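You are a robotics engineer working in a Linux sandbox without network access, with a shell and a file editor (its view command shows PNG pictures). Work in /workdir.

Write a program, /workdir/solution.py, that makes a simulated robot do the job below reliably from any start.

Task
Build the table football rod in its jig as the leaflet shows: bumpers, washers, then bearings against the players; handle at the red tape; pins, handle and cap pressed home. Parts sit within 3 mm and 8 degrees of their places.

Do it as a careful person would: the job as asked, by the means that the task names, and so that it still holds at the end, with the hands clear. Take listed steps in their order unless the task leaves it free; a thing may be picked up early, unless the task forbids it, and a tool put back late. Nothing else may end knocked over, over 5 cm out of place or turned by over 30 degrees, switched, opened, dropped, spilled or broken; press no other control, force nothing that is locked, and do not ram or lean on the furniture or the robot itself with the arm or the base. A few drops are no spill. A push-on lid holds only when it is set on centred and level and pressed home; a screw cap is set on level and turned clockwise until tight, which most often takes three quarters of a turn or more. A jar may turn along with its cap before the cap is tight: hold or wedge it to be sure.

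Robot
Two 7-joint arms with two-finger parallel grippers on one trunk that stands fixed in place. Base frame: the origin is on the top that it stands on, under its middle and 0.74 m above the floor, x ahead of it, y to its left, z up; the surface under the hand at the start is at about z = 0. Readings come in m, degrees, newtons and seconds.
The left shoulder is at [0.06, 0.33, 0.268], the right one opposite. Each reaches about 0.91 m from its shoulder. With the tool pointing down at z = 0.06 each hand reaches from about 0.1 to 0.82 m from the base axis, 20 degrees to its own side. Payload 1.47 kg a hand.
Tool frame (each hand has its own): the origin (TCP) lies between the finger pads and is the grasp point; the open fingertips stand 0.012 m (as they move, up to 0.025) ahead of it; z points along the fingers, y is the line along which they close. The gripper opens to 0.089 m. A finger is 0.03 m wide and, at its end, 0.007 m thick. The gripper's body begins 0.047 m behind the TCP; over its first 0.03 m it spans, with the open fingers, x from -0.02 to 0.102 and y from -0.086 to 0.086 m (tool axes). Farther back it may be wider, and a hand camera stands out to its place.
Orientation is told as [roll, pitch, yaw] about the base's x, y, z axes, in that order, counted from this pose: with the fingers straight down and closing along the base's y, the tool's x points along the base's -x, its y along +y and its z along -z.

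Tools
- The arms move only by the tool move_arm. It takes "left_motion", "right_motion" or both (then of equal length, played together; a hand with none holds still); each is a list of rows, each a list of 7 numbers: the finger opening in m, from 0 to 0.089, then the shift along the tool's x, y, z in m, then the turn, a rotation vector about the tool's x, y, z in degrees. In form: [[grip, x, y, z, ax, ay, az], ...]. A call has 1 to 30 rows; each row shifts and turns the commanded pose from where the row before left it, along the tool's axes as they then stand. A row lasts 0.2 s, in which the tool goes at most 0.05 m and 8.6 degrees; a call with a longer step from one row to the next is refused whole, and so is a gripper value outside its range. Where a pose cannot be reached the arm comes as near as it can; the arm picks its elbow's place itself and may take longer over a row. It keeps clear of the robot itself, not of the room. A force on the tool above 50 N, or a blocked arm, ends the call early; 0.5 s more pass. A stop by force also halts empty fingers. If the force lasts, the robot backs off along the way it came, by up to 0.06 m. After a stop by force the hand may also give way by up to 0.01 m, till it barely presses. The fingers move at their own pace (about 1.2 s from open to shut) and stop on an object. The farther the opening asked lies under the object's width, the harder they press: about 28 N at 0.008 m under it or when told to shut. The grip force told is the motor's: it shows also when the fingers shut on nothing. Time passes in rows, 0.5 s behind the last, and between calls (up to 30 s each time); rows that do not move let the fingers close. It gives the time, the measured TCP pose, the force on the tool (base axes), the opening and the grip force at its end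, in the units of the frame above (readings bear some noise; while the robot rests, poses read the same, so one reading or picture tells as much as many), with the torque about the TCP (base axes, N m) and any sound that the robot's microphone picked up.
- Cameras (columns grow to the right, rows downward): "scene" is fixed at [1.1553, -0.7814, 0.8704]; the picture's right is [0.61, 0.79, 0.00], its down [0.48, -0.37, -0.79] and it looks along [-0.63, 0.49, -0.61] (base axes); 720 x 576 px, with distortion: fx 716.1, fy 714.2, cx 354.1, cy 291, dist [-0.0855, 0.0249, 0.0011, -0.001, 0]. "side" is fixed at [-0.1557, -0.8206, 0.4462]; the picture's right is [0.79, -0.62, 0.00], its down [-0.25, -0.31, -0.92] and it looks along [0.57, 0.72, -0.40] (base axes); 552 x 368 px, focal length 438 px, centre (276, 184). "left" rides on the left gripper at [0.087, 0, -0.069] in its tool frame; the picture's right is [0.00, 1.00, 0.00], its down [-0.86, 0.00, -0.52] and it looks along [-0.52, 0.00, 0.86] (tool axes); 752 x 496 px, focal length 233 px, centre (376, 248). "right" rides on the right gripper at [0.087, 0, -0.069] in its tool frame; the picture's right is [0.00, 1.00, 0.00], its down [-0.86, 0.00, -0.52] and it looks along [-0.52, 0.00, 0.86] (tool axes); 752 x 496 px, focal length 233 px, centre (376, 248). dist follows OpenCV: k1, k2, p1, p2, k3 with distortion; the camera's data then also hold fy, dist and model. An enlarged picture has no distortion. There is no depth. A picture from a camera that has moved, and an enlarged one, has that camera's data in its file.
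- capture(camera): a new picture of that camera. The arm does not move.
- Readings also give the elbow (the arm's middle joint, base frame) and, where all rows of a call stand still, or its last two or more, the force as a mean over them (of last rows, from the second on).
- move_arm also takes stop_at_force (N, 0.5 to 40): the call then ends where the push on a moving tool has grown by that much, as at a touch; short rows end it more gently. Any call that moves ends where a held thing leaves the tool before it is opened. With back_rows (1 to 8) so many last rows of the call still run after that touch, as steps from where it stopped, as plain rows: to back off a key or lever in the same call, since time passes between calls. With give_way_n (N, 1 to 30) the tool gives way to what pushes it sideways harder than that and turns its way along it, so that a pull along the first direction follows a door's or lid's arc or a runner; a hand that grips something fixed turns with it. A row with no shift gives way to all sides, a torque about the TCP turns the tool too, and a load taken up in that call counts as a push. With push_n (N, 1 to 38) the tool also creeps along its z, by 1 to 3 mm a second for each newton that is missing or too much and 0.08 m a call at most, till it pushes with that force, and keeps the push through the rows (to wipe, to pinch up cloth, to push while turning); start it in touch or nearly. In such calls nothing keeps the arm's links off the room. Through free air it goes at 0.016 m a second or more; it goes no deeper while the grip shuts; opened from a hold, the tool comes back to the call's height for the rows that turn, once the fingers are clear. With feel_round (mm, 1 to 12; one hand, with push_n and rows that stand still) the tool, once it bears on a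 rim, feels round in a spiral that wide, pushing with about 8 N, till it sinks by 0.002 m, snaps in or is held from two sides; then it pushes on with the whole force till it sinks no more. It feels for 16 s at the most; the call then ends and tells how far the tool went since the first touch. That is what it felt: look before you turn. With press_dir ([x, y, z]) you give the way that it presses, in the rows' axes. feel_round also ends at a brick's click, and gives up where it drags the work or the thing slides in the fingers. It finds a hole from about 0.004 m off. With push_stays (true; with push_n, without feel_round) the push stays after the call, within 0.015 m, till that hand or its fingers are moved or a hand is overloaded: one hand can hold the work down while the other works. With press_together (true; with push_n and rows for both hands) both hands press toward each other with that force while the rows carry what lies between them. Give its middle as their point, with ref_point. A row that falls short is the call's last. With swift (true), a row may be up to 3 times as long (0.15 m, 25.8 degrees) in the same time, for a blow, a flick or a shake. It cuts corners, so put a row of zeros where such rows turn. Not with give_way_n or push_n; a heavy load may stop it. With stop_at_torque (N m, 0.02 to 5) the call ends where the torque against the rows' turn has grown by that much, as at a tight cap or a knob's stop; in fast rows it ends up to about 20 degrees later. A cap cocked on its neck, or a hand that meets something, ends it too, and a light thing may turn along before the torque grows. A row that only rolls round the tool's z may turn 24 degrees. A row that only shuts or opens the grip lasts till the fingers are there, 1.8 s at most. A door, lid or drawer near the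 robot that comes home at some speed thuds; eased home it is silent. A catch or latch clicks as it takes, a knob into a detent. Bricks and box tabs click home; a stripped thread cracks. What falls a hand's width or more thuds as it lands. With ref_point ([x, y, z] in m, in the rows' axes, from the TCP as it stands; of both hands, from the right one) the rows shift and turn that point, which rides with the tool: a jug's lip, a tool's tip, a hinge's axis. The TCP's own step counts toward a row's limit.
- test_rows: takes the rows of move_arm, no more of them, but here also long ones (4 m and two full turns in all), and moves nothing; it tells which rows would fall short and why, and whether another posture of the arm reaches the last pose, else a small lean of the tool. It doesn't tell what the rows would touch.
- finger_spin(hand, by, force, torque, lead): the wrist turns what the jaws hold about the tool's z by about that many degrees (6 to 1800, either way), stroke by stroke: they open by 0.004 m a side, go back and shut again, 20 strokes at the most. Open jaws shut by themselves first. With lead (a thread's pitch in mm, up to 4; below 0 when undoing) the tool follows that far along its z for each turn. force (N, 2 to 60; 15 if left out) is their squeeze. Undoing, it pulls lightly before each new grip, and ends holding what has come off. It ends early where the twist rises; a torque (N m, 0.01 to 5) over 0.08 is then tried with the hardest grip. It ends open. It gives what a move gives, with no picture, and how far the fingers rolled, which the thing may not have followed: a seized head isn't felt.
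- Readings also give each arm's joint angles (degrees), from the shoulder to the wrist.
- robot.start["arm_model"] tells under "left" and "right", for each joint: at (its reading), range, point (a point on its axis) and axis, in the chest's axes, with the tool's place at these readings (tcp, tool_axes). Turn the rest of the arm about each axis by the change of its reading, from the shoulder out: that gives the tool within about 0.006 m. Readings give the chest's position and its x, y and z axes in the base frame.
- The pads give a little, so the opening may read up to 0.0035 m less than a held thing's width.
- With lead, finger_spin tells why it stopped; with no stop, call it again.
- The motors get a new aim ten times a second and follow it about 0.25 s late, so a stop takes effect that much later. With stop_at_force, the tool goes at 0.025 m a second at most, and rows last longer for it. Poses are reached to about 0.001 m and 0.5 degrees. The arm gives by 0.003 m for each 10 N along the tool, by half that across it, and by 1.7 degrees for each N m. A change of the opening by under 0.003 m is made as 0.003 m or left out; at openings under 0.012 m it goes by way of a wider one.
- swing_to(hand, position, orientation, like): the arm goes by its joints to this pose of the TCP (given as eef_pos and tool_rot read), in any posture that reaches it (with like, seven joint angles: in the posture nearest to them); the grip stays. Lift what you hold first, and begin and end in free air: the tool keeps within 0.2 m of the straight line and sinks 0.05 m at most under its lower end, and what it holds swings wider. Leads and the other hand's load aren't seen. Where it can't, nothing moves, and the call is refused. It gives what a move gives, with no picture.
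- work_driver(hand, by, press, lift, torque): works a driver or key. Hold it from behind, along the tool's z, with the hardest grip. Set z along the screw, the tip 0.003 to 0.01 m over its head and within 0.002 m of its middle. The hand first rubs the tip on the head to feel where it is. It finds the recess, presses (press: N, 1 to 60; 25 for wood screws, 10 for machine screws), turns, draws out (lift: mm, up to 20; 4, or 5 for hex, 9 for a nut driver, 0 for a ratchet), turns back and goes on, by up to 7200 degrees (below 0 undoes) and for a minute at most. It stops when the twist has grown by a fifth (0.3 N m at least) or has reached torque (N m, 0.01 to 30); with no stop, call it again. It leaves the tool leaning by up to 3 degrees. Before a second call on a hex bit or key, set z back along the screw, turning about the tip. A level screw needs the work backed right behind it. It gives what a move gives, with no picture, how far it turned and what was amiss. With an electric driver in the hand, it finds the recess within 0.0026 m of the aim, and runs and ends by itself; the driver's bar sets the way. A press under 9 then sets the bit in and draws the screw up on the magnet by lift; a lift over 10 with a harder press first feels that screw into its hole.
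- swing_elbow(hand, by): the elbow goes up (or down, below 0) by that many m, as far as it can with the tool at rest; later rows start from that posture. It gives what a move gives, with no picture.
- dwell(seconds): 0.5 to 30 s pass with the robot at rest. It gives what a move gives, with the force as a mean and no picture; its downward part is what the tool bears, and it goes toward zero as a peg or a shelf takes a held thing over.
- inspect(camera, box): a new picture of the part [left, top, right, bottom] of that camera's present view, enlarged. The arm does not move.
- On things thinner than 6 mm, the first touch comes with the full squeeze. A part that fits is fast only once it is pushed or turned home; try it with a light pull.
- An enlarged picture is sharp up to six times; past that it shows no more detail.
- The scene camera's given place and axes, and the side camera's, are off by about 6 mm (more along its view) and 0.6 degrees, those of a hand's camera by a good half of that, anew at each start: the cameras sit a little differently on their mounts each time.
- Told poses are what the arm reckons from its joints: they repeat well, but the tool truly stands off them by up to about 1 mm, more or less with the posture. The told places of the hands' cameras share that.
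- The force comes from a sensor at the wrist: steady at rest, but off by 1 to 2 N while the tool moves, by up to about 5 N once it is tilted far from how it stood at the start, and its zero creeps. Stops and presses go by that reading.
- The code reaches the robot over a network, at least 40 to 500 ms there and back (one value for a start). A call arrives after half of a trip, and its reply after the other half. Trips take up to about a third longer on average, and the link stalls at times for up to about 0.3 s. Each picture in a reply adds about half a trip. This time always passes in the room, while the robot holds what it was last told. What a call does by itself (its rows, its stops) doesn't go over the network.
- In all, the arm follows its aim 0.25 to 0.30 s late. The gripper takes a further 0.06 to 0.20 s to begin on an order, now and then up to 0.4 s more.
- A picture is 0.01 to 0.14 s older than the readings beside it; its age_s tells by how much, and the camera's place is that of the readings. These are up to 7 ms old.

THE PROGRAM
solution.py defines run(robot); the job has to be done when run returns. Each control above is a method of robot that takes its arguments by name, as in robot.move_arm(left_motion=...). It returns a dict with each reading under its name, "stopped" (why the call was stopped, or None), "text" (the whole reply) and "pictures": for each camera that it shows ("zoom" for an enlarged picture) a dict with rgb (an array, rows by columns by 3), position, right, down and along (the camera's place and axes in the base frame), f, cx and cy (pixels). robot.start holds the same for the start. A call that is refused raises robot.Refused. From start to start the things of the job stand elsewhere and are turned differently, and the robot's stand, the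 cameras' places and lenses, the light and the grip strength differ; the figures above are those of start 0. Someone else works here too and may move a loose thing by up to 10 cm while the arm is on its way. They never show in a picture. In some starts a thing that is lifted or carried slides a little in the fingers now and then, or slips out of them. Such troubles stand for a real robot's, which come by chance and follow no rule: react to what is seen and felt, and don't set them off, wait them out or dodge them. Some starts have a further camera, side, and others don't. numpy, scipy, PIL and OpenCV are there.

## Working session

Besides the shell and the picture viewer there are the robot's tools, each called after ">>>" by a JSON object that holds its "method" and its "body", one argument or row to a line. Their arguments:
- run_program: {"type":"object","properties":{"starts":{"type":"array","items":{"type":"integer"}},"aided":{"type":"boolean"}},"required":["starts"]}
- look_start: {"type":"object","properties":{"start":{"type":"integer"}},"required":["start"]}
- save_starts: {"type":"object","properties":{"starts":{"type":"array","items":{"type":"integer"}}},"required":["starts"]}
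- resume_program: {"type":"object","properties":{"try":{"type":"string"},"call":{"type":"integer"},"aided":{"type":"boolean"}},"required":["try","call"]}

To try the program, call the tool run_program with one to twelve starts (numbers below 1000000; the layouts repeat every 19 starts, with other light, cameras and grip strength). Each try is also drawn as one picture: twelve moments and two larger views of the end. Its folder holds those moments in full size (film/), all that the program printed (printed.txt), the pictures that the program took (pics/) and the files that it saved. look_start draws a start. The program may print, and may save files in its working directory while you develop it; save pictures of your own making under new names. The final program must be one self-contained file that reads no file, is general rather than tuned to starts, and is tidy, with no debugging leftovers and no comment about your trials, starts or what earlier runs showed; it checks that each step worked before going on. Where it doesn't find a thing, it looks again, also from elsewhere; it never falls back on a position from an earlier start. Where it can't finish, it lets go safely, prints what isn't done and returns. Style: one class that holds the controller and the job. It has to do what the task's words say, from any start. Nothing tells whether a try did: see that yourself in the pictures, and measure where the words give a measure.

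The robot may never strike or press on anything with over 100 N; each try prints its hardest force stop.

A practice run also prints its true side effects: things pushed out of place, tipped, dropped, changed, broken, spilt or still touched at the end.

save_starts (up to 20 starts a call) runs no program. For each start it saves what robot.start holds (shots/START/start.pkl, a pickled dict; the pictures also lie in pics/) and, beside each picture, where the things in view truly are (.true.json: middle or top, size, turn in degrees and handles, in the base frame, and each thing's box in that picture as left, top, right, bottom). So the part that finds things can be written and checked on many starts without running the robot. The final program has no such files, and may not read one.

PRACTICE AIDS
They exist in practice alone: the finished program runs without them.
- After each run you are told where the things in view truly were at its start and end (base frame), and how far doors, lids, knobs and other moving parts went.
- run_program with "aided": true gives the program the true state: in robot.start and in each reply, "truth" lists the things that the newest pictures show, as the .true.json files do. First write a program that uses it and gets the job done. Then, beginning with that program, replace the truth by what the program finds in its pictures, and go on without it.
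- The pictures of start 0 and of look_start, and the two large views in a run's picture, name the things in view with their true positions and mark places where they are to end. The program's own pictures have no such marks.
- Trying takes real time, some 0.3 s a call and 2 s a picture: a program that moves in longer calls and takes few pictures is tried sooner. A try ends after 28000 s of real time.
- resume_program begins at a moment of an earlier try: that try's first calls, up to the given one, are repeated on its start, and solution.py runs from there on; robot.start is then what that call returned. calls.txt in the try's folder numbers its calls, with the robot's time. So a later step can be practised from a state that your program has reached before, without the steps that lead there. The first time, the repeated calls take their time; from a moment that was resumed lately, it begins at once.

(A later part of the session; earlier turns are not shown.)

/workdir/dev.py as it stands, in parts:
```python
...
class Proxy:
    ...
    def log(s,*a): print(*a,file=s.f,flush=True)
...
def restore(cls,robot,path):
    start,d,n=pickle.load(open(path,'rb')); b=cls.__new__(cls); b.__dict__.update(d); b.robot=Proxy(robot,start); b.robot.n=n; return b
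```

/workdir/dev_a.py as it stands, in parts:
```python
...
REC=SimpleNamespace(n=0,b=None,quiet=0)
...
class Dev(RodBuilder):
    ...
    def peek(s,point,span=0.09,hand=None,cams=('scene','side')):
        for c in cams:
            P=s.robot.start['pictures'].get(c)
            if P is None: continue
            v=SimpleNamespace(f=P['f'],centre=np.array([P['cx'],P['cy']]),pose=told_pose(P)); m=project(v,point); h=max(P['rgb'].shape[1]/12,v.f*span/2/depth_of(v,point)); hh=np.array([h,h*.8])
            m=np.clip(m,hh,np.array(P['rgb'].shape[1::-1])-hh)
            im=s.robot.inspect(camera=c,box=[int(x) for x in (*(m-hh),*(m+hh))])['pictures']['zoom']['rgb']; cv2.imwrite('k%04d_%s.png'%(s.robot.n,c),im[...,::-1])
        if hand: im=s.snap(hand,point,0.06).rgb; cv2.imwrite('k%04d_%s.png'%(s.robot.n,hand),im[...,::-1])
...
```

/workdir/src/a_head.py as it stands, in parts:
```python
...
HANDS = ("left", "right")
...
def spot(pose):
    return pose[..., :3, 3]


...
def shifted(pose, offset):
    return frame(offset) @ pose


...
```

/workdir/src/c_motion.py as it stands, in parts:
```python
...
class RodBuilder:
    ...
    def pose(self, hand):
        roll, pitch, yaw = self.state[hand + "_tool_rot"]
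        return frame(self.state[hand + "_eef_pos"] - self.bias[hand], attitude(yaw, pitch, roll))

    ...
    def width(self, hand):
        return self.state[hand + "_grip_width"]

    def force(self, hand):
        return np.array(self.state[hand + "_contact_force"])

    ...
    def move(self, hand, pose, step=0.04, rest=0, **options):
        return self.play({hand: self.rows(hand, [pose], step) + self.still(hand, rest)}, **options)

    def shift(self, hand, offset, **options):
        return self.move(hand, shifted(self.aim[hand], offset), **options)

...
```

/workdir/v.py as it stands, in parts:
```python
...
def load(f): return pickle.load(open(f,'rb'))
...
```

```bash
cd /workdir; cat src/d_vision.py src/e_handling.py
```

```text
    def survey(self, stands=STANDS):
        """Pictures of the whole work top, taken by both hands from high up."""
        views = []
        for ahead, aside, pitch in stands:
            for hand in sorted(HANDS, key=lambda hand: SIDE[hand] * spot(self.pose(hand))[1]):
                self.travel(hand, frame([ahead, SIDE[hand] * aside, 0.30], attitude(180.0, pitch)))
            views += [self.enlarge(hand, [left, 0, left + 440, 290]) for hand in HANDS for left in (0, 312)]
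        return views

    def screw_views(self, hand):
        """Pictures of the jig's screws from all round."""
        jig, views = self.all_of("jig")[0], []
        self.park(OTHER[hand])
        for along, yaw, slant, distance in ((0, 180, 0, 0.22), (1, 90, 25, 0.2), (-1, 90, -10, 0.2),
                                            (0, 180, 30, 0.27), (-1, 270, 25, 0.2), (1, 270, -10, 0.2)):
            point = placed(jig.pose, SCREWS.mean(0) + Y * along * SCREWS[:, 1].max())
            self.travel(hand, self.viewpoint(hand, point, distance, yaw, slant))
            views.append(self.snap(hand, point, 0.15 if along else 0.22))
        return views

    def calibrate(self, views):
        """Finds the jig's place, how each camera sits on its hand and how far each arm is off."""
        jig, seen = self.all_of("jig")[0], []
        for view in views:
            for screw in SCREWS:
                pose = jig.pose @ frame(screw)
                if in_view(view, spot(pose), 25.0):
                    pose = search(view, "screw", [pose], 0.012)[0]
                    pose, mark = fit([view], "screw", pose, (3, 3, 0, 0, 0, 0), reach=0.002)
                    if mark > FAIR:
                        seen.append((view, screw, project(view, spot(pose))))
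        if min(sum(view.hand == hand for view, _, _ in seen) for hand in HANDS) < 6:
            raise Trouble("the jig's screws were not seen")
        sigma = np.array([0.02, 0.02, 0, 0, 0, 0.03] + ([0.0035] * 3 + [0.007] * 3 + [0.0006, 0.0006, 0.001]) * 2)

        def unpack(values):
            jig_error, *errors = np.split(values * sigma, [6, 15])
            return (jig.pose @ twist(jig_error), {hand: twist(error[:6]) for hand, error in zip(HANDS, errors)},
                    {hand: error[6:] for hand, error in zip(HANDS, errors)})

        def misses(values):
            pose, mount_error, bias = unpack(values)
            rows = [values]
            for view, screw, pixel in seen:
                local = placed(inverse(view.pose @ mount_error[view.hand]), placed(pose, screw) + bias[view.hand])
                rows.append((local[:2] - (pixel - view.centre) * local[2] / view.f) / 0.0003)
            return np.concatenate(rows)

        values = least_squares(misses, np.zeros(len(sigma)), loss="soft_l1", f_scale=2.0).x
        values = least_squares(misses, values, loss="cauchy", f_scale=2.5).x
        jig.pose, self.mount_error, self.bias = unpack(values)
        self.aim = {hand: shifted(self.aim[hand], -self.bias[hand]) for hand in HANDS}

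    # ------------------------------------------------------------------ finding things

    def all_of(self, kind):
        return [thing for thing in self.things if thing.kind == kind]

    def scenery(self, point, reach, skip=()):
        """The known pieces round a point."""
        return [(pose, part) for pose, part in self.pieces(skip) if np.linalg.norm(gap_to(pose, part, point)) < reach]

    def ground(self, point):
        """The height of the board or of the table under a point."""
        boards = [(thing.pose, DRAWINGS[thing.kind][0]) for thing in self.all_of("jig") + self.all_of("tray")]
        return max([0.0] + [part.high[2] for pose, part in boards if not gap_to(pose, part, point)[:2].any()])

    def taken(self, point, kind, skip):
        """Whether a patch at this point belongs to a thing that is known already."""
        skip = list(skip) + ([] if kind in FIXTURES else self.all_of("jig") + self.all_of("tray"))
        skip += self.all_of("rod") if kind == "rest" else []
        return any(np.linalg.norm(gap_to(pose, part, [*point[:2], placed(pose, (part.low + part.high) / 2)[2]])) < 0.002
                   for pose, part in self.walls + self.pieces(skip))

    def has_room(self, kind, pose, skip):
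        """Whether a part could lie so without being inside another thing."""
        skip = list(skip) + (self.all_of("tray") if kind in IN_TRAY else [])
        corners = np.concatenate([part.corners for part in DRAWINGS[kind]])
        return self.clearance(placed(pose, corners)[None], 0.0, skip)[0] > -0.0025

    def match(self, views, kind, place, skip=()):
        """Fits a thing to the patch at a place. Returns its pose and a mark."""
        span, step, reach = SWEEPS.get(kind, (180.0, 12.0, 0.0075))
        corners = np.concatenate([part.corners for part in DRAWINGS[kind]])
        lying = shifted(LIES[kind], -placed(LIES[kind], np.array(KIT[kind].patch) * MM) * [1, 1, 0])
        foot = frame([*place[:2], 0.0 if kind in FIXTURES else self.ground(place)])
        scenery = self.scenery(spot(foot @ lying), np.linalg.norm(corners, axis=1).max() + 0.05, skip)

        def merit(view):
            steepness = unit(spot(view.pose) - place)[2]
            return in_view(view, place, 15.0) * (0.1 + in_view(view, placed(foot @ lying, corners)).mean()) * steepness

        stands = {}
        for view in sorted(filter(merit, views), key=merit, reverse=True):
            stands.setdefault(tuple(spot(view.pose).round(2)), view)
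        views = list(stands.values())[:3]
        views = [view for view in views if merit(view) > 0.6 * merit(views[0])]
        best = foot @ lying, 0.0
        for view in views[:2]:
            pose = search(view, kind, turned_about(foot @ lying, place, np.arange(-span, span, step)), reach, scenery)[0]
            about = placed(pose, np.array(KIT[kind].patch) * MM)
            turns = turned_about(pose, about, np.array([0.0, -0.4, 0.4]) * step)
            pose = search(view, kind, turns, max(0.0045, reach / 5), scenery)[0]
            spread = (reach / 2 / MM, reach / 2 / MM, 0, 0, 0, step / 2)
            result = fit([view] if kind == "jig" else views, kind, pose, spread, scenery, reach=max(0.003, reach / 4))
            best = max(best, result, key=lambda result: result[1])
            if not FAIR / 3 < best[1] < KIT[kind].sure:
                break
        return best

    def detect(self, views, kind, count, skip=()):
        """The poses of up to so many things of a kind that the views show, besides the known ones."""
        entry = KIT[kind]
        height = placed(LIES[kind], np.array(entry.patch) * MM)[2] + (0.006 if kind in IN_TRAY else 0.0)
        places = [placed(tray.pose, [x * MM, y * MM, height]) for tray in self.all_of("tray")
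                  for nest, x, y, _, _ in NESTS if nest == kind]
        places += list(patches(views, entry.colours, np.array(entry.size) * MM, height, self.table))
        peaks = (place for place in places if not self.taken(place, kind, skip))
        found = []
        for _, place in zip(range(4 + 6 * count), peaks):
            pose, mark = self.match(views, kind, place, skip)
            if mark > entry.sure / 2 and (kind in FIXTURES or self.has_room(kind, pose, skip)):
                found = sorted(found + [(mark, pose)], key=lambda result: -result[0])
                found = [(mark, pose) for index, (mark, pose) in enumerate(found) if not any(
                    np.linalg.norm(spot(pose) - spot(other)) < max(entry.size) * MM for _, other in found[:index])]
            if sum(mark > entry.sure for mark, _ in found) >= count:
                break
        return [pose for _, pose in found[:count]]

    def note(self, views, kinds):
        """Adds the things of these kinds that the views show and that are not known yet."""
        for kind in kinds:
            known = len(self.all_of(kind))
            if known < KIT[kind].count:
                for number, pose in enumerate(self.detect(views, kind, KIT[kind].count - known), known + 1):
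                    self.things.append(SimpleNamespace(name=f"{kind} {number}", kind=kind, pose=LIES[kind], fitted=False))
                    self.update(self.things[-1], pose)

    def sweep(self):
        """Closer pictures of the whole work top, piece by piece."""
        views = []
        for index, aside in enumerate(np.arange(-0.45, 0.46, 0.18)):
            for ahead in (0.16, 0.36, 0.52)[::1 if index % 2 else -1]:
                point = np.array([ahead, aside, 0.0])
                hand = self.visit(point, 0.26)
                if hand:
                    views.append(self.snap(hand, point, 0.3))
        return views

    def take_stock(self):
        """Finds the jig, calibrates the cameras on it, and finds everything else."""
        views = self.survey()
        self.table = table_top(views)
        self.note(views, ["jig"])
        if not self.things:
            views += self.survey(OTHER_STANDS)
            self.note(views, ["jig"])
        if not self.things:
            raise Trouble("the jig was not found")
        self.calibrate([view for hand in HANDS for view in self.screw_views(hand)])
        for view in views:
            view.pose = shifted(view.pose @ self.mount_error[view.hand], -self.bias[view.hand])
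        self.note(views, KIT)
        for look in (lambda: self.survey(OTHER_STANDS), self.sweep):
            if self.missing():
                self.note(look(), KIT)
        if self.missing():
            raise Trouble("not found: " + ", ".join(self.missing()))

    def missing(self):
        return [kind for kind in KIT if kind not in ("pin block", "rest", "dish") and len(self.all_of(kind)) < KIT[kind].count]

    def find_again(self, thing):
        """Looks all over for a thing that is not where it was."""
        for look in (self.survey, lambda: self.survey(OTHER_STANDS), self.sweep):
            for pose in self.detect(look(), thing.kind, 1, [thing]):
                self.update(thing, pose)
                return
        raise Trouble(f"the {thing.kind} was not found again")

    def update(self, thing, pose):
        """A cap or handle looks alike from both ends, so it is taken to point about as before."""
        if thing.kind in IN_TRAY and axis(pose, 0) @ axis(thing.pose, 0) < 0:
            pose = turned_about(pose, spot(pose), 180.0)
        thing.pose = pose

    # ------------------------------------------------------------------ close looks

    def in_the_way(self, thing):
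        """The pieces round a thing and in the hands, which may hide it or lie behind it."""
        middle, radius = extent(thing.kind)
        return self.scenery(placed(thing.pose, middle), radius + 0.04, [thing]) + [
            (self.held_pose(hand), part) for hand in HANDS if self.held[hand] for part in DRAWINGS[self.held[hand][0].kind]]

    def measure(self, view, thing, spread, turns=(0.0,), reach=0.009):
        """Corrects a thing's pose by a close view. Returns False if it is not about where it should be."""
        middle, scenery = placed(thing.pose, extent(thing.kind)[0]), self.in_the_way(thing)
        axes = level_axes(thing.pose)
        plane = axes[:, 0], axes[:, 1] * (spread[1] >= spread[0] / 2)
        found = search(view, thing.kind, turned_about(thing.pose, middle, np.array(turns)), reach, scenery, plane)[0]
        pose, mark = max((fit([view], thing.kind, pose, spread, scenery, axes, 0.002) for pose in (thing.pose, found)),
                         key=lambda result: result[1])
        if mark > 0.6 * KIT[thing.kind].sure:
            thing.pose = pose
        return mark > 0.6 * KIT[thing.kind].sure

    def look_at(self, hand, thing, spread, turns=(0.0,), reach=0.009):
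        middle, radius = extent(thing.kind)
        return self.measure(self.snap(hand, placed(thing.pose, middle), 2 * radius + 0.035), thing, spread, turns, reach)

    def look_in_hand(self, hand, toward=None):
        """Measures how the held thing sits in the fingers. Returns the view, which may take in a point too."""
        thing, tool, pose = self.held[hand][0], self.pose(hand), self.held_pose(hand)
        middle, radius = extent(thing.kind)
        middle = placed(pose, middle)
        toward = middle if toward is None else toward
        view = self.snap(hand, (middle + toward) / 2, 2 * radius + 0.025 + np.linalg.norm(toward - middle) / 2)
        scenery = self.scenery(middle, radius + 0.1)
        pinch = placed(tool, Z * (tip_reach(self.width(hand)) - 0.005))
        firm = fit([view], thing.kind, pose, (1.2, 0.3, 1.2, 0.3, 1.5, 0.7), scenery, tool[:3, :3], 0.002)
        pivots = float(axis(pose, 0)[2] > -0.9)
        turns = np.unique(np.array([0.0, -7.0, 7.0, -14.0, 14.0, -24.0, 24.0]) * pivots)
        slid = search(view, thing.kind, turned_about(pose, pinch, turns, axis(tool, 1)), 0.009, scenery, (Z, np.zeros(3)))[0]
        slid = fit([view], thing.kind, slid, (2, 0.3, 3 * pivots, 0.3, 6 * pivots, 1), scenery, tool[:3, :3], 0.003)
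        shown = [mark * len(outline(view, thing.kind, pose, scenery).points) for pose, mark in (firm, slid)]
        self.held[hand] = thing, inverse(slid[0] if slid[1] > firm[1] + 0.08 and shown[1] > shown[0] else firm[0]) @ tool
        return view

    # ------------------------------------------------------------------ taking and setting down

    def grasps(self, thing):
        """Ways to hold a thing: the tool's pose in its frame, its width there, and a demerit."""
        ways = []
        for yaw, width, height, depth, floor, pitches, aside, demerit in GRIPS[thing.kind]:
            middle = spot(thing.pose) + Z * height * MM
            for side, pitch, offset in product((0.0, 180.0), pitches, {0, -aside, aside}):
                axes = level_axes(thing.pose) @ attitude(yaw + side, pitch)
                pose = frame(middle - axes @ [offset * MM, 0.0, tip_reach(width * MM) - depth * MM], axes)
                corners = [(x, 0.0, tip_reach(width * MM) - z) for x, z in FINGERTIP]
                lift = max(0.0, self.ground(middle) + floor * MM - placed(pose, corners)[:, 2].min())
                if lift < 0.7 * depth * MM:
                    ways.append(SimpleNamespace(
                        pose=inverse(thing.pose) @ shifted(pose, Z * lift), width=width * MM, exact=not demerit,
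                        demerit=demerit + abs(pitch - pitches[0]) / 150 + abs(offset) / 100))
        return ways

    def marks(self, thing, ways, poses, gap, skip=()):
        """Marks for holding a thing at some poses, by hand, pose and way to hold it."""
        marks = np.zeros((len(HANDS), len(poses), len(ways)))
        for width in {way.width for way in ways}:
            chosen = [index for index, way in enumerate(ways) if way.width == width]
            tools = (np.asarray(poses)[:, None] @ np.array([ways[index].pose for index in chosen])).reshape(-1, 4, 4)
            for row, hand in enumerate(HANDS):
                low = self.rate(hand, tools, width + gap, (thing, *skip))
                high = (self.postures(hand, shifted(tools, Z * HOVER))[1] - 3.0) / 10.0
                marks[row][:, chosen] = np.minimum(low, high).reshape(len(poses), -1)
        return marks - [way.demerit for way in ways] * (marks > 0) * marks

    def open_places(self, thing):
        """Poses on open table, away from where the rod is to go, at which a thing can be put down."""
        ground = level_grid(0.012)[70:250:10, 150:-150:10].reshape(-1, 3)
        free = np.minimum(self.clearance(ground[:, None], 0.0, (thing,), enough=0.1),
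                          np.abs(placed(inverse(self.all_of("jig")[0].pose), ground)[:, 0]) - 0.02)
        merit = np.minimum(free - extent(thing.kind)[1], 0.045) - 0.03 * np.abs(ground[:, 1])
        poses = []
        for _ in range(3):
            place = ground[merit.argmax()] * [1, 1, 0]
            merit[np.linalg.norm(ground - place, axis=1) < 0.15] = -1.0
            centred = shifted(LIES[thing.kind], -extent(thing.kind)[0] * [1, 1, 0])
            poses += list(frame(place, turn(Z, np.arange(0.0, 360.0, 30.0))) @ centred)
        return np.array(poses)

    def plan(self, thing, goals, skip=(), aside=False):
        """Picks a hand, a way to hold the thing and a goal; or a place on the way, if none suits."""
        def best(ways, here, there, goals, direct):
            both = np.minimum(here, there) + 0.1 * (here + there) * (np.minimum(here, there) > 0)
            row, goal, way = np.unravel_index(np.argmax(both), both.shape)
            return SimpleNamespace(thing=thing, hand=HANDS[row], way=ways[way], goal=goals[goal], direct=direct,
                                   mark=both.max())

        ways = self.grasps(thing)
        here = self.marks(thing, ways, [thing.pose], 0.005)
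        exact = [way for way in ways if way.exact]
        there = self.marks(thing, exact, goals, 0.004, skip)
        there -= np.abs(axis(goals, 2)[:, 2] - axis(goals[0], 2)[2])[:, None] * 0.3
        direct = best(exact, here[:, :, :len(exact)], there, goals, True)
        if direct.mark > 0.5 and not aside:
            return direct
        places = self.open_places(thing)
        onward = np.minimum(self.marks(thing, exact, places, 0.012), there.max(1, keepdims=True)).max((0, 2))
        chosen = np.argsort(-here.max((0, 1)))[:8]
        ways = [ways[index] for index in chosen]
        down = np.minimum(self.marks(thing, ways, places, 0.008), onward[:, None])
        staged = best(ways, here[:, :, chosen], down, places, False)
        return staged if aside or direct.mark <= 0 or staged.mark > 1.3 * direct.mark + 0.15 else direct

    def pick(self, hand, thing, way):
        """Takes a thing and lifts it. Returns False if it has to be planned anew."""
        self.park(OTHER[hand])
        planned = thing.pose
        angles = self.postures(hand, (planned @ way.pose)[None])[0]
        gaps = (0.02, 0.014, 0.009, 0.005)
        gap = next((gap for gap in gaps if self.arm_clearance(hand, angles, way.width + gap, (thing,))[0] > 0.003), gaps[-1])
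        self.set_grip(hand, max(way.width + gap, 0.024))
        self.travel(hand, shifted(planned @ way.pose, Z * HOVER))
        turns = [0.0, -8.0, 8.0] + ([180.0, 172.0, 188.0] if thing.kind == "pin" else [])
        if not self.look_at(hand, thing, (3, 3, 0, 0, 0, 6), turns):
            self.find_again(thing)
            return False
        tool = thing.pose @ way.pose
        if angle_between(thing.pose, planned) > 15 or self.rate(hand, tool[None], way.width + gap, (thing,))[0] <= 0:
            return False
        self.opening[hand] = way.width + gap
        self.settle(hand, shifted(tool, Z * 0.03))
        self.shift(hand, -Z * 0.012, step=0.006, stop_at_force=6.0)
        self.settle(hand, shifted(tool, Z * 0.018))
        self.shift(hand, -Z * 0.018, step=0.003, rest=1, stop_at_force=5.0)
        if spot(self.pose(hand))[2] > spot(tool)[2] + 0.002:
            self.shift(hand, Z * HOVER)
            return False
        self.settle(hand, tool)
        self.set_grip(hand, way.width - SQUEEZE.get(thing.kind, 0.008))
        if abs(self.width(hand) - way.width) > 0.0045:
            self.release(hand, way.width + gap)
            return False
        self.held[hand] = thing, inverse(thing.pose) @ tool @ frame(spot(inverse(tool) @ self.pose(hand)) * [1, 0, 1])
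        self.shift(hand, Z * 0.012, step=0.006)
        self.shift(hand, Z * (HOVER - 0.012), step=0.02)
        return True

    def release(self, hand, opening, away=Z * HOVER):
        """Opens the fingers and takes the hand away."""
        if self.held[hand]:
            self.held[hand][0].pose = self.held_pose(hand)
        self.held[hand] = None
        self.set_grip(hand, opening)
        self.shift(hand, unit(away) * 0.015, step=0.008)
        self.shift(hand, away - unit(away) * 0.015)

    def carry(self, hand, pose, toward=None):
        """Brings the held thing to a pose in free air and sees how it then sits in the fingers."""
        if not self.travel(hand, pose @ self.held[hand][1]):
            self.travel(hand, pose @ self.held[hand][1])
        return self.look_in_hand(hand, toward)

    def bring(self, hand, pose):
        self.settle(hand, pose @ self.held[hand][1])

    def feel_down(self, hand, goal, force=3.0):
        """Lowers the held thing to a goal's height, or till it touches. Returns how far above it it stays."""
        def above():
            return spot(self.held_pose(hand))[2] - spot(goal)[2]

        self.shift(hand, -Z * (above() + 0.002), step=0.0015, rest=1, stop_at_force=force)
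        return above()

    def put_down(self, hand, pose):
        """Sets the held thing on the table."""
        thing = self.held[hand][0]
        self.carry(hand, shifted(pose, Z * HOVER))
        self.bring(hand, shifted(pose, Z * 0.012))
        self.feel_down(hand, pose, 2.0)
        self.release(hand, self.width(hand) + 0.012)
        thing.pose = pose

    def fetch(self, kind, goals, skip=()):
        """Gets a loose thing of a kind into a hand that can bring it to one of the goals."""
        for _ in range(8):
            plans = [self.plan(thing, goals, skip) for thing in self.all_of(kind) if not thing.fitted]
            plan = max(plans, key=lambda plan: plan.mark + 0.5 * plan.direct * (plan.mark > 0.2))
            if plan.mark <= 0:
                break
            if self.pick(plan.hand, plan.thing, plan.way):
                if plan.direct:
                    return plan.hand, plan.thing, plan.goal
                self.put_down(plan.hand, plan.goal)
        raise Trouble(f"a {kind} could not be taken")
```

```bash
cd /workdir; cat dev.py dev_a.py lg.sh ed.py build.sh; ls runs; ls runs/028*
```

```text
import pickle, os, sys, time, traceback
np.set_printoptions(precision=4,suppress=True,linewidth=160)
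class Proxy:
    def __init__(s,robot,start):
        s.r=robot; s.start=start; s.f=open('log.txt','a'); s.n=0; s.Refused=robot.Refused; s.truth={}; s.pics=[]
    def log(s,*a): print(*a,file=s.f,flush=True)
    def __getattr__(s,name):
        fn=getattr(s.r,name)
        def call(**k):
            s.n+=1
            try: r=fn(**k)
            except s.r.Refused as e:
                s.log(s.n,name,'REFUSED',e); raise
            if 'truth' in r: s.truth=r['truth']
            who='<'.join(f.name for f in traceback.extract_stack()[-2:-7:-1] if f.name not in('run','<module>'))
            if name=='inspect': s.log(s.n,'inspect',k['camera'],who); return r
            if 'time' not in r: return r
            hs=[h for h in HANDS if k.get('hand')==h or h+'_motion' in k] or HANDS
            opt={a:b for a,b in k.items() if a not in('left_motion','right_motion','hand','position','orientation','like')}
            s.log(s.n,'%.0fs'%r['time'],who,opt or '',*['%s p%s r%s F%s w%.1f/%.0f'%(h[0].upper(),np.round(np.array(r[h+'_eef_pos'])*1e3,1).tolist(),r[h+'_tool_rot'],r[h+'_contact_force'],r[h+'_grip_width']*1e3,r[h+'_grasp_force']) for h in hs],
                  ('q%s'%np.round(r[hs[0]+'_joint angles']).astype(int).tolist() if name=='swing_to' else ''), 'STOP '+str(r['stopped'])[:150] if r['stopped'] else '',
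                  ' | '.join(l[:260] for l in r['text'].split('\n') if not l.startswith(('left_','right_','chest','time')) and l.strip() and 'joints allow' not in l and 'stops so far' not in l and (not r['stopped'] or 'heard' in l)))
            return r
        return call
def dump(b,name):
    d={k:v for k,v in b.__dict__.items() if k!='robot' and not callable(v)}
    pickle.dump((b.robot.start,d,b.robot.n),open(name+'.pkl','wb')); b.robot.log('CHECKPOINT',name,b.robot.n)
def restore(cls,robot,path):
    start,d,n=pickle.load(open(path,'rb')); b=cls.__new__(cls); b.__dict__.update(d); b.robot=Proxy(robot,start); b.robot.n=n; return b
# dev: records pictures, fits and steps
_mv,_fit=make_view,fit
PEEK=()
REC=SimpleNamespace(n=0,b=None,quiet=0)
def make_view(picture,pose,hidden,hand=None):
    v=_mv(picture,pose,hidden,hand); v.rgb=picture['rgb']; return v
def fit(views,kind,pose,spread,scenery=(),axes=np.eye(3),reach=0.003):
    p,m=_fit(views,kind,pose,spread,scenery,axes,reach)
    if not REC.quiet and kind!='screw':
        d=inverse(frame(spot(pose),axes))@p@inverse(pose)@frame(spot(pose),axes)
        REC.b.robot.log('   fit',kind,'v%s'%[v.n for v in views],'m%.2f'%m,(spot(p)*1e3).round(1).tolist(),'h%.1f'%heading(axis(p,0)),'d',(spot(d)*1e3).round(1).tolist(),Rotation.from_matrix(d[:3,:3]).as_rotvec(degrees=True).round(1).tolist())
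        for v in views: pickle.dump((v.n,kind,pose,p,m,spread,[(a,b.colour,b.corners,b.solid) for a,b in scenery] if 0 else None),open('fits.pkl','ab'))
    return p,m
class Dev(RodBuilder):
    def enlarge(s,hand,box):
        REC.b=s; v=RodBuilder.enlarge(s,hand,box); s.count=v.n=getattr(s,'count',0)+1
        pickle.dump(dict(rgb=cv2.imencode('.png',v.rgb)[1],f=v.f,centre=v.centre,pose=v.pose,hand=hand,tool=s.pose(hand),width=s.width(hand),things=[(t.name,t.kind,t.pose) for t in s.things],held={h:x and (x[0].name,x[1]) for h,x in s.held.items()}),open('v%03d.pkl'%v.n,'wb'))
        s.robot.log('   pic',v.n); return v
    def detect(s,views,kind,count,skip=()):
        REC.quiet=1; r=RodBuilder.detect(s,views,kind,count,skip); REC.quiet=0
        s.robot.log('  DETECT',kind,[((spot(p)*1e3).round().astype(int).tolist(),round(heading(axis(p,0)))) for p in r]); return r
    def plan(s,thing,*a,**k):
        p=RodBuilder.plan(s,thing,*a,**k); g=thing.pose@p.way.pose
        s.robot.log('  PLAN',thing.name,p.hand,'direct' if p.direct else 'via %s'%(spot(p.goal)*1e3).round(),'%.2f'%p.mark,'w%.0f dem%.2f'%(p.way.width*1e3,p.way.demerit)); return p
    def peek(s,point,span=0.09,hand=None,cams=('scene','side')):
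        for c in cams:
            P=s.robot.start['pictures'].get(c)
            if P is None: continue
            v=SimpleNamespace(f=P['f'],centre=np.array([P['cx'],P['cy']]),pose=told_pose(P)); m=project(v,point); h=max(P['rgb'].shape[1]/12,v.f*span/2/depth_of(v,point)); hh=np.array([h,h*.8])
            m=np.clip(m,hh,np.array(P['rgb'].shape[1::-1])-hh)
            im=s.robot.inspect(camera=c,box=[int(x) for x in (*(m-hh),*(m+hh))])['pictures']['zoom']['rgb']; cv2.imwrite('k%04d_%s.png'%(s.robot.n,c),im[...,::-1])
        if hand: im=s.snap(hand,point,0.06).rgb; cv2.imwrite('k%04d_%s.png'%(s.robot.n,hand),im[...,::-1])
    def feel_down(s,hand,goal,force=3.0):
        kind=s.held[hand][0].kind; r=RodBuilder.feel_down(s,hand,goal,force); s.robot.log('   above %.1f'%(r*1e3))
        if kind in PEEK and spot(goal)[2]>0.04: s.peek(spot(goal)-Z*.018,hand=hand)
        return r
    def insist(s,name,step,*a):
        REC.b=s; dump(s,'ck_'+name.replace(' ','_'))
        if name==getattr(s,'until',None): raise SystemExit
        def logged(*a):
            try: r=step(*a)
            except Lost as e: s.robot.log('STEP',name,'LOST'); print(name,'LOST'); raise
            s.robot.log('STEP',name,r)
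            if not r: print(name,'again')
            return r
        RodBuilder.insist(s,name,logged,*a)
def fresh(robot,until=None):
    b=Dev(Proxy(robot,robot.start)); REC.b=b; b.until=until
    try: b.build()
    except SystemExit: pass
    dump(b,'end')
def again(robot,run,name,until=None):
    b=restore(Dev,robot,glob.glob(f'/workdir/runs/{run}*/ck_{name}.pkl')[0]); REC.b=b; b.until=until; b.take_stock=lambda:None
    if run=='020':
        for k in ('cap','handle'):
            t=b.all_of(k)[0]; p=t.pose; t.pose=LIES[k]; b.update(t,p)
    steps=b.steps(); names=[s[0].replace(' ','_') for s in steps]; b.steps=lambda: steps[names.index(name):]
    try: b.build()
    except SystemExit: pass
import glob
#!/bin/bash
# lg.sh PATTERN [n] [run prefix]: grep a run's log (newest by default); FROM=pattern starts there
d=$(ls -d /workdir/runs/${3}* | tail -1); awk -v p="${FROM:-.}" '$0~p{f=1} f' $d/log.txt | grep -v '<settle' | grep -E "$1" | sed -e 's/play<//; s/move<//; s/shift<//; s/stops so far.*//; s/stopped in row \([0-9]*\) ([a-z]* hand): the force on the tool changed.*/r\1/; s/{.stop_at_force.: \([0-9.]*\)}/<\1N>/; s/<logged//; s/<insist//g; s/, /,/g; s/-0\.0\([],]\)/0\1/g; s/\([[,]\)0\.0\([],]\)/\10\2/g' | cut -c1-${W:-170} | ${CUT:-tail} -${2:-30}
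def sub(path,a,b,n=1):
    path='/workdir/'+path; s=open(path).read(); assert a in s,(path,a); open(path,'w').write(s.replace(a,b,n))
def between(path,a,b,new):
    path='/workdir/'+path; s=open(path).read(); i=s.index(a); j=s.index(b,i+1) if b else len(s); open(path,'w').write(s[:i]+new+s[j:])
#!/bin/bash
# build.sh [dev files...]  -> solution.py
cd /workdir; cat src/[a-y]_*.py "$@" > solution.py; python3 -m py_compile solution.py
002_start1
003_start0
004_start0
005_start0
006_start0
007_start0
008_start0
009_start0
010_start14
010_start20
010_start37
010_start4
012_start0
013_start0
014_start0
015_start0
016_start0
017_start0
018_start0
019_start1
019_start105
019_start106
019_start111
019_start16
019_start6
020_start0
021_start0
022_start0
023_start0
024_start0
025_start0
026_start0
027_start0
028_start0
calls.txt
ck_cap.pkl
ck_handle.pkl
film
film.png
fits.pkl
k1048_scene.png
k1123_scene.png
k1162_scene.png
k1195_scene.png
k1227_scene.png
k1260_scene.png
k1299_scene.png
log.txt
pics
printed.txt
solution.py
v089.pkl
v090.pkl
v091.pkl
v092.pkl
v093.pkl
v094.pkl
v095.pkl
v096.pkl
v097.pkl
v098.pkl
v099.pkl
v100.pkl
v101.pkl
```

```bash
cd /workdir; W=230 CUT=head ./lg.sh "press|push_home|thread|STEP" 50 028; ls start0/pics; cat start0/pics/000_scene.json | head -c 1500
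```

```text
969 1433s set_grip<pick<fetch<thread  R p[180.7,-600.1,270.1] r[0,0.1,119.9] F[-0.1,0.5,0.1] w42.0/0   
970 1435s swing<travel<pick<fetch<thread  R p[346.7,-572.9,191.5] r[-0.1,-0.1,-165.1] F[-0.4,0.6,0.4] w42.0/0 q[-39,-16,-1,139,0,56,-55]  
971 1437s swing<travel<pick<fetch<thread  R p[471.9,-438.9,87.1] r[0.2,0.1,-90.3] F[0.1,0.1,0.5] w42.0/0 q[-23,5,8,137,-1,38,-104]  
972 1439s travel<pick<fetch<thread  R p[472.5,-438.0,87.0] r[0.2,0.1,-90.3] F[-0.2,0.3,0.7] w42.0/0   
983 1452s set_grip<pick<fetch<thread  R p[473.2,-439.0,37.9] r[0.2,0.1,-90.3] F[-0.4,0.5,3.2] w22.1/27   
1001 1477s set_grip<pick<fetch<thread  L p[180.2,600.6,270.0] r[0.2,0.2,-119.8] F[-0.8,-0.1,0.1] w42.0/0   
1002 1479s swing<travel<pick<fetch<thread  L p[369.6,434.4,207.6] r[0,0.0,-169.9] F[-0.9,-0.4,0.3] w42.0/0 q[-18,-27,0,146,0,61,-8]  
1003 1481s swing<travel<pick<fetch<thread  L p[358.5,165.5,143.4] r[0,0.1,140.1] F[-0.3,-0.2,-0.1] w42.0/0 q[28,-18,1,150,0,48,-11]  
1004 1483s swing<travel<pick<fetch<thread  L p[139.0,-0.1,81.1] r[-0.3,-0.2,89.8] F[-0.9,0.1,0] w42.0/0 q[75,-9,2,154,0,35,-13]  
1005 1484s travel<pick<fetch<thread  L p[139.6,0.2,81.1] r[-0.1,-0.1,90.0] F[-0.8,0.1,0.1] w42.0/0   
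1013 1493s set_grip<pick<fetch<thread  L p[139.7,-0.8,31.3] r[-0.1,-0.1,90.3] F[-0.9,0,0.5] w22.1/27   
1016 1497s swing<travel<carry<thread<fit_on_end  L p[140.3,0.4,122.2] r[-0.1,0,90.3] F[-0.5,0,0.0] w22.1/27 q[74,-16,3,152,1,44,-14]  
1017 1498s swing<travel<carry<thread<fit_on_end  L p[315.1,166.6,133.7] r[7.5,-6.7,89.6] F[-0.9,0,0.3] w22.1/27 q[33,-17,0,149,-2,58,-55]  
1018 1500s swing<travel<carry<thread<fit_on_end  L p[318.3,384.0,155.1] r[20.0,-0.2,90.0] F[-0.6,-0.1,-0.4] w22.1/28 q[-10,-18,0,146,-3,72,-97]  
1019 1501s swing<travel<carry<thread<fit_on_end  L p[318.0,383.5,115.1] r[20.0,-0.2,90.0] F[-0.6,-0.5,0.1] w22.1/27 q[-9,-14,0,150,-4,64,-97]  
1020 1502s travel<carry<thread<fit_on_end  L p[318.0,383.5,115.3] r[20.0,-0.2,90.0] F[-0.4,-0.2,0] w22.1/27   
1027 1511s thread<fit_on_end <6.0N> L p[316.4,367.4,64.8] r[20.0,-0.2,90.0] F[-0.3,0,0.0] w22.1/27   
1028 1512s thread<fit_on_end <6.0N> L p[316.6,365.9,64.7] r[20.0,-0.2,90.0] F[-0.7,0.2,-0.1] w22.1/27   
1029 1514s set_grip<release<thread<fit_on_end  L p[316.6,366.0,64.6] r[20.0,-0.2,90.0] F[-0.6,0,-0.2] w33.6/0   
1030 1515s release<thread  L p[316.2,366.3,79.7] r[19.9,-0.2,90.0] F[-0.5,-0.1,-0.2] w33.6/0   
1031 1516s release<thread  L p[316.5,366.2,115.4] r[19.8,-0.2,90.0] F[-0.5,0.2,0.3] w33.6/0   
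1032 1517s set_grip<push_home<fit_on_end<fe  L p[316.5,366.2,115.1] r[19.9,-0.2,90.0] F[-0.3,0.2,0.2] w0.0/23   
1033 1518s swing<travel<push_home<fit_on_end<fe  L p[310.1,399.5,111.0] r[0.2,0,90.2] F[-0.6,-0.3,0.3] w0.0/23 q[-16,-33,0,167,0,46,-105]  
1034 1519s travel<push_home<fit_on_end<fe  L p[310.2,399.3,110.9] r[0.2,-0.1,90.1] F[-0.6,-0.4,0.2] w0.0/22   
1036 1522s push_home<fit_on_end <5.0N> L p[309.9,399.8,60.8] r[0.3,-0.1,90.1] F[-0.5,-0.2,0.3] w0.0/23   
1038 1526s push_home<fit_on_end <5.0N> L p[310.3,389.4,60.9] r[0.2,-0.1,90.1] F[-1.3,1.1,-0.1] w0.0/22  STOP r13
1039 1528s press<push_home  L p[310.6,388.9,61.3] r[0.1,-0.5,90.3] F[-1.0,13.7,0.2] w0.0/22   
1040 1528s press<push_home  L p[311.4,388.7,62.1] r[-0.3,-0.6,90.3] F[-1.8,22.3,0.5] w0.0/22   
1041 1529s press<push_home  L p[311.8,388.2,62.4] r[-0.4,-0.8,90.4] F[-2.0,30.5,0.1] w0.0/22   
1042 1530s press<push_home  L p[312.2,388.2,62.6] r[-0.4,-0.8,90.4] F[-1.5,29.9,0.2] w0.0/22   
1043 1531s press<push_home  L p[312.6,388.1,63.0] r[-0.5,-0.9,90.5] F[-1.9,33.6,0] w0.0/22   
1044 1532s push_home<fit_on_end<fe  L p[312.4,392.7,62.7] r[-0.3,-0.7,90.4] F[-0.7,-0.3,0.3] w0.0/23   
1045 1534s push_home<fit_on_end  L p[312.1,393.0,112.9] r[-0.7,-0.9,90.4] F[-0.4,-0.4,0.2] w0.0/23   
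STEP cap True
1064 1558s set_grip<pick<fetch<thread  R p[180.3,-600.3,270.0] r[0,0.0,120.1] F[-0.2,0.3,0.6] w49.7/0   
1065 1560s swing<travel<pick<fetch<thread  R p[404.4,-457.1,88.2] r[0.1,-0.2,-89.9] F[0,0.4,0.7] w49.7/0 q[-22,-5,2,149,0,36,-110]  
1066 1561s travel<pick<fetch<thread  R p[404.3,-457.3,88.4] r[0.2,-0.2,-90.1] F[0,0.4,0.9] w49.7/0   
1085 1580s set_grip<pick<fetch<thread  R p[404.4,-464.9,39.0] r[0.1,-0.1,-90.1] F[0,0.3,1.2] w28.1/17   
1088 1584s swing<travel<carry<thread<fit_on_end  R p[308.6,-567.5,114.4] r[0.1,-0.1,-90.2] F[-0.1,0.4,0.3] w28.1/16 q[-42,-14,-2,152,-1,42,-133]  
1089 1585s travel<carry<thread<fit_on_end  R p[309.5,-568.0,114.0] r[0.1,-0.1,-90.1] F[-0.2,0.1,0.4] w28.1/17   
1096 1594s thread<fit_on_end <6.0N> R p[308.4,-552.2,65.7] r[0.1,-0.3,-90.1] F[0,-0.5,-1.2] w28.1/16   
1097 1599s thread<fit_on_end <6.0N> R p[308.4,-497.1,65.2] r[0.1,-0.1,-90.1] F[-0.3,-0.6,-1.1] w28.1/16   
1098 1600s set_grip<release<thread<fit_on_end  R p[308.4,-497.1,65.2] r[0.1,-0.1,-90.1] F[-0.4,0.3,1.0] w40.3/0   
1099 1601s release<thread  R p[308.8,-497.2,81.0] r[0.1,-0.2,-90.1] F[-0.2,0.4,0.7] w40.3/0   
1100 1602s release<thread  R p[307.9,-496.6,115.3] r[0.1,-0.2,-90.1] F[-0.2,0.5,0.6] w40.3/0   
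1101 1604s set_grip<push_home<fit_on_end<fe  R p[308.0,-496.6,115.5] r[0.1,-0.1,-90.1] F[0.2,0.4,0.7] w0.0/19   
1102 1605s swing<travel<push_home<fit_on_end<fe  R p[307.5,-572.8,110.9] r[0.1,0,-90.2] F[0.2,0.5,0.4] w0.0/19 q[-42,-13,-2,152,-1,41,-134]  
1103 1606s travel<push_home<fit_on_end<fe  R p[307.8,-572.0,111.0] r[0.1,-0.1,-90.1] F[0.2,0.5,0.5] w0.0/19   
1106 1610s push_home<fit_on_end <5.0N> R p[307.9,-572.5,61.3] r[0.1,-0.1,-90.1] F[-0.3,0.2,0.9] w0.0/20   
1108 1612s push_home<fit_on_end <5.0N> R p[308.3,-565.8,62.3] r[0.2,-0.3,-90.3] F[-0.4,-3.9,1.1] w0.0/22   
000_left.json
000_left.png
000_right.json
000_right.png
000_scene.json
000_scene.png
000_side.json
000_side.png
{"position": [1.1553, -0.7814, 0.8704], "right": [0.6127, 0.7904, 0.0], "down": [0.4819, -0.3735, -0.7926], "along": [-0.6265, 0.4856, -0.6097], "f": 716.1, "cx": 354.1, "cy": 291.0, "fy": 714.2, "dist": [-0.0855, 0.0249, 0.0011, -0.001, 0], "model": "radial", "age_s": 0.092}
```

View /workdir/runs/028_start0/k1048_scene.png

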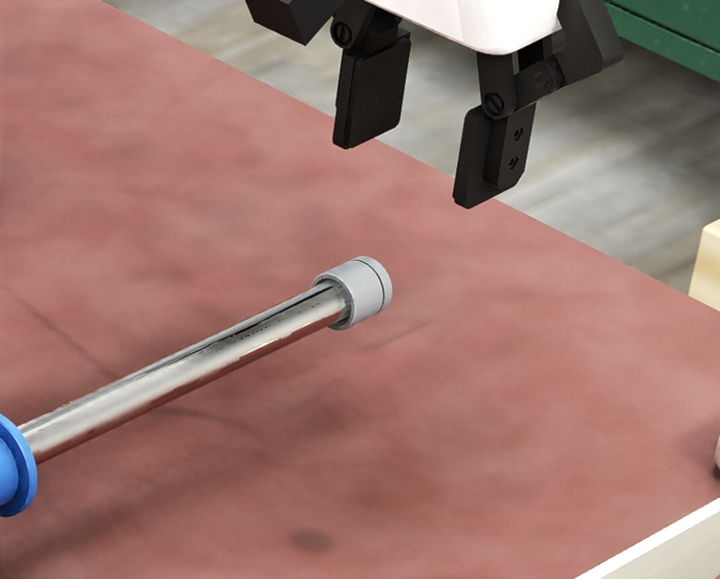

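View /workdir/start0/pics/000_scene.png

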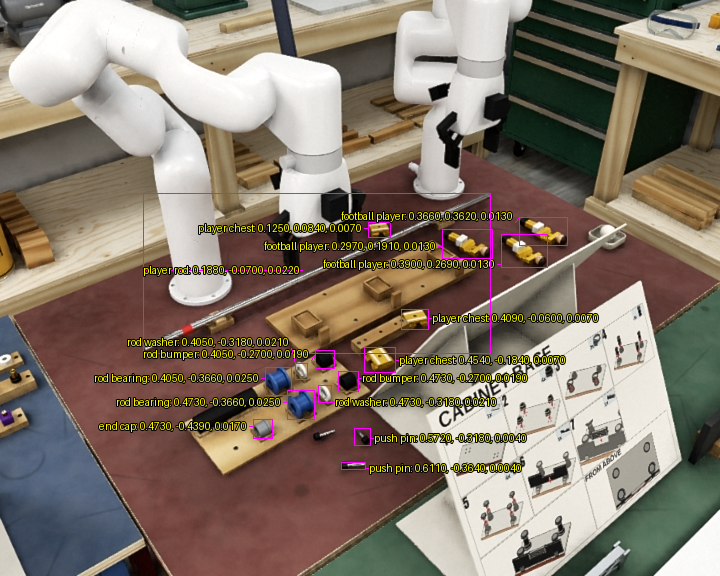

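```bash
cd /workdir; FROM="^1108" W=230 CUT=head ./lg.sh "press|push_home" 12 028; python3 -c "
import json;d=json.load(open('shots/0/pics/000_scene.true.json'));print(type(d));
for t in (d if isinstance(d,list) else d.get('things',d)): print(str(t)[:260])" 2>&1 | grep -i -E "cap|handle|rod|list|dict"
```

```text
1108 1612s push_home<fit_on_end <5.0N> R p[308.3,-565.8,62.3] r[0.2,-0.3,-90.3] F[-0.4,-3.9,1.1] w0.0/22   
1109 1613s push_home<fit_on_end <5.0N> R p[308.7,-565.4,62.7] r[0.1,-0.4,-90.4] F[0.2,-2.6,0.6] w0.0/22  STOP r6
1110 1614s press<push_home  R p[308.7,-564.9,62.9] r[0.2,-0.4,-90.5] F[-0.1,-9.4,1.1] w0.0/22   
1111 1616s press<push_home  R p[309.1,-564.0,63.8] r[0.4,-0.7,-90.6] F[-0.4,-14.7,-0.3] w0.0/22   heard: snap
1112 1617s press<push_home  R p[309.7,-563.5,64.4] r[0.5,-0.9,-90.8] F[-1.1,-20.5,0.1] w0.0/22   
1113 1618s press<push_home  R p[310.0,-563.3,65.2] r[0.6,-1.1,-90.9] F[-1.3,-23.6,-0.2] w0.0/22   
1114 1619s press<push_home  R p[310.3,-563.3,66.0] r[0.7,-1.2,-91.0] F[-0.5,-28.2,-0.5] w0.0/22   
1115 1620s press<push_home  R p[310.8,-563.2,66.1] r[0.8,-1.3,-91.0] F[-1.7,-30.2,0] w0.0/22   
1116 1620s press<push_home  R p[310.9,-563.1,66.4] r[0.8,-1.3,-91.0] F[-1.1,-31.5,-0.4] w0.0/22   
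1117 1621s press<push_home  R p[310.8,-563.1,66.9] r[0.9,-1.4,-91.1] F[-0.1,-32.8,-0.7] w0.0/23   
1118 1622s press<push_home  R p[310.9,-562.9,66.9] r[0.9,-1.4,-91.1] F[-1.3,-34.4,0.1] w0.0/21   
1119 1624s push_home<fit_on_end<fe  R p[311.4,-567.1,66.9] r[0.7,-1.2,-91.0] F[-0.2,0.3,0.7] w0.0/20   
<class 'dict'>
{'name': 'player rod', 'centre': [0.188, -0.07, 0.022], 'size': [0.015, 0.015, 0.88], 'yaw': 90.0, 'tilt': 90, 'foot_top_z': [0.014, 0.029], 'box': [143, 193, 490, 353]}
{'name': 'rod bumper', 'centre': [0.405, -0.27, 0.019], 'size': [0.026, 0.026, 0.022], 'yaw': 90.0, 'tilt': 90, 'foot_top_z': [0.006, 0.032], 'box': [315, 350, 334, 368]}
{'name': 'rod bumper', 'centre': [0.473, -0.27, 0.019], 'size': [0.026, 0.026, 0.022], 'yaw': 90.0, 'tilt': 90, 'foot_top_z': [0.006, 0.032], 'box': [338, 371, 358, 391]}
{'name': 'rod washer', 'centre': [0.405, -0.318, 0.021], 'size': [0.029, 0.029, 0.005], 'yaw': 90.0, 'tilt': 90, 'foot_top_z': [0.006, 0.035], 'box': [295, 363, 307, 379]}
{'name': 'rod washer', 'centre': [0.473, -0.318, 0.021], 'size': [0.029, 0.029, 0.005], 'yaw': 90.0, 'tilt': 90, 'foot_top_z': [0.006, 0.035], 'box': [318, 385, 331, 402]}
{'name': 'rod bearing', 'centre': [0.405, -0.366, 0.025], 'size': [0.039, 0.039, 0.028], 'yaw': -126.0, 'tilt': 90, 'foot_top_z': [0.006, 0.045], 'box': [265, 367, 291, 395]}
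{'name': 'rod bearing', 'centre': [0.473, -0.366, 0.025], 'size': [0.039, 0.039, 0.028], 'yaw': -126.0, 'tilt': 90, 'foot_top_z': [0.006, 0.045], 'box': [287, 390, 314, 419]}
{'name': 'end cap', 'centre': [0.473, -0.439, 0.017], 'size': [0.022, 0.022, 0.022], 'yaw': -90.0, 'tilt': 90, 'foot_top_z': [0.006, 0.028], 'box': [253, 419, 272, 438]}
```

```bash
cd /workdir; cat >> dev_a.py <<'E'
def raw(robot,run,name,n=0):
    b=restore(Dev,robot,glob.glob(f'/workdir/runs/{run}*/ck_{name}.pkl')[0]); REC.b=b; b.state=robot.start; b.robot.n=n
    for h in HANDS: b.aim[h]=b.pose(h); b.held[h]=None; b.opening[h]=max(0.0,b.width(h))
    return b
def tru(b,*names):
    r=b.robot.r.capture(camera='scene'); t=r.get('truth'); t=t if isinstance(t,list) else [x for v in t.values() for x in (v if isinstance(v,list) else [v])]
    b.robot.log('TRUTH',*[(x['name'],x['centre'],x.get('yaw'),x.get('tilt')) for x in t if isinstance(x,dict) and any(n in x.get('name','') for n in names)])
E
cat > dev_r.py <<'E'
def run(robot):
    b=raw(robot,'028','handle',1038); h='left'; b.opening[h]=0.0
    tru(b,'cap','player rod')
    b.shift(h,Y*0.004); b.shift(h,-Z*0.006); b.shift(h,-Y*0.008,step=0.001,stop_at_force=4.0)
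    line=b.pose(h); zero=b.force(h)
    for i in range(22):
        f=b.force(h)[1]
        if f>43: break
        e=(spot(line)-spot(b.pose(h)))*[1,0,1]
        b.shift(h,-Y*0.0008+e*0.6,step=0.002)
        if i%4==3: tru(b,'cap','player rod')
    tru(b,'cap','player rod')
    b.peek(np.array([.31,.365,.045]),0.06,cams=('scene','side'))
    b.move(h,shifted(b.pose(h),Y*0.006),step=0.005); tru(b,'cap','player rod')
E
./build.sh dev.py dev_a.py dev_r.py
```

```text
(no output)
```

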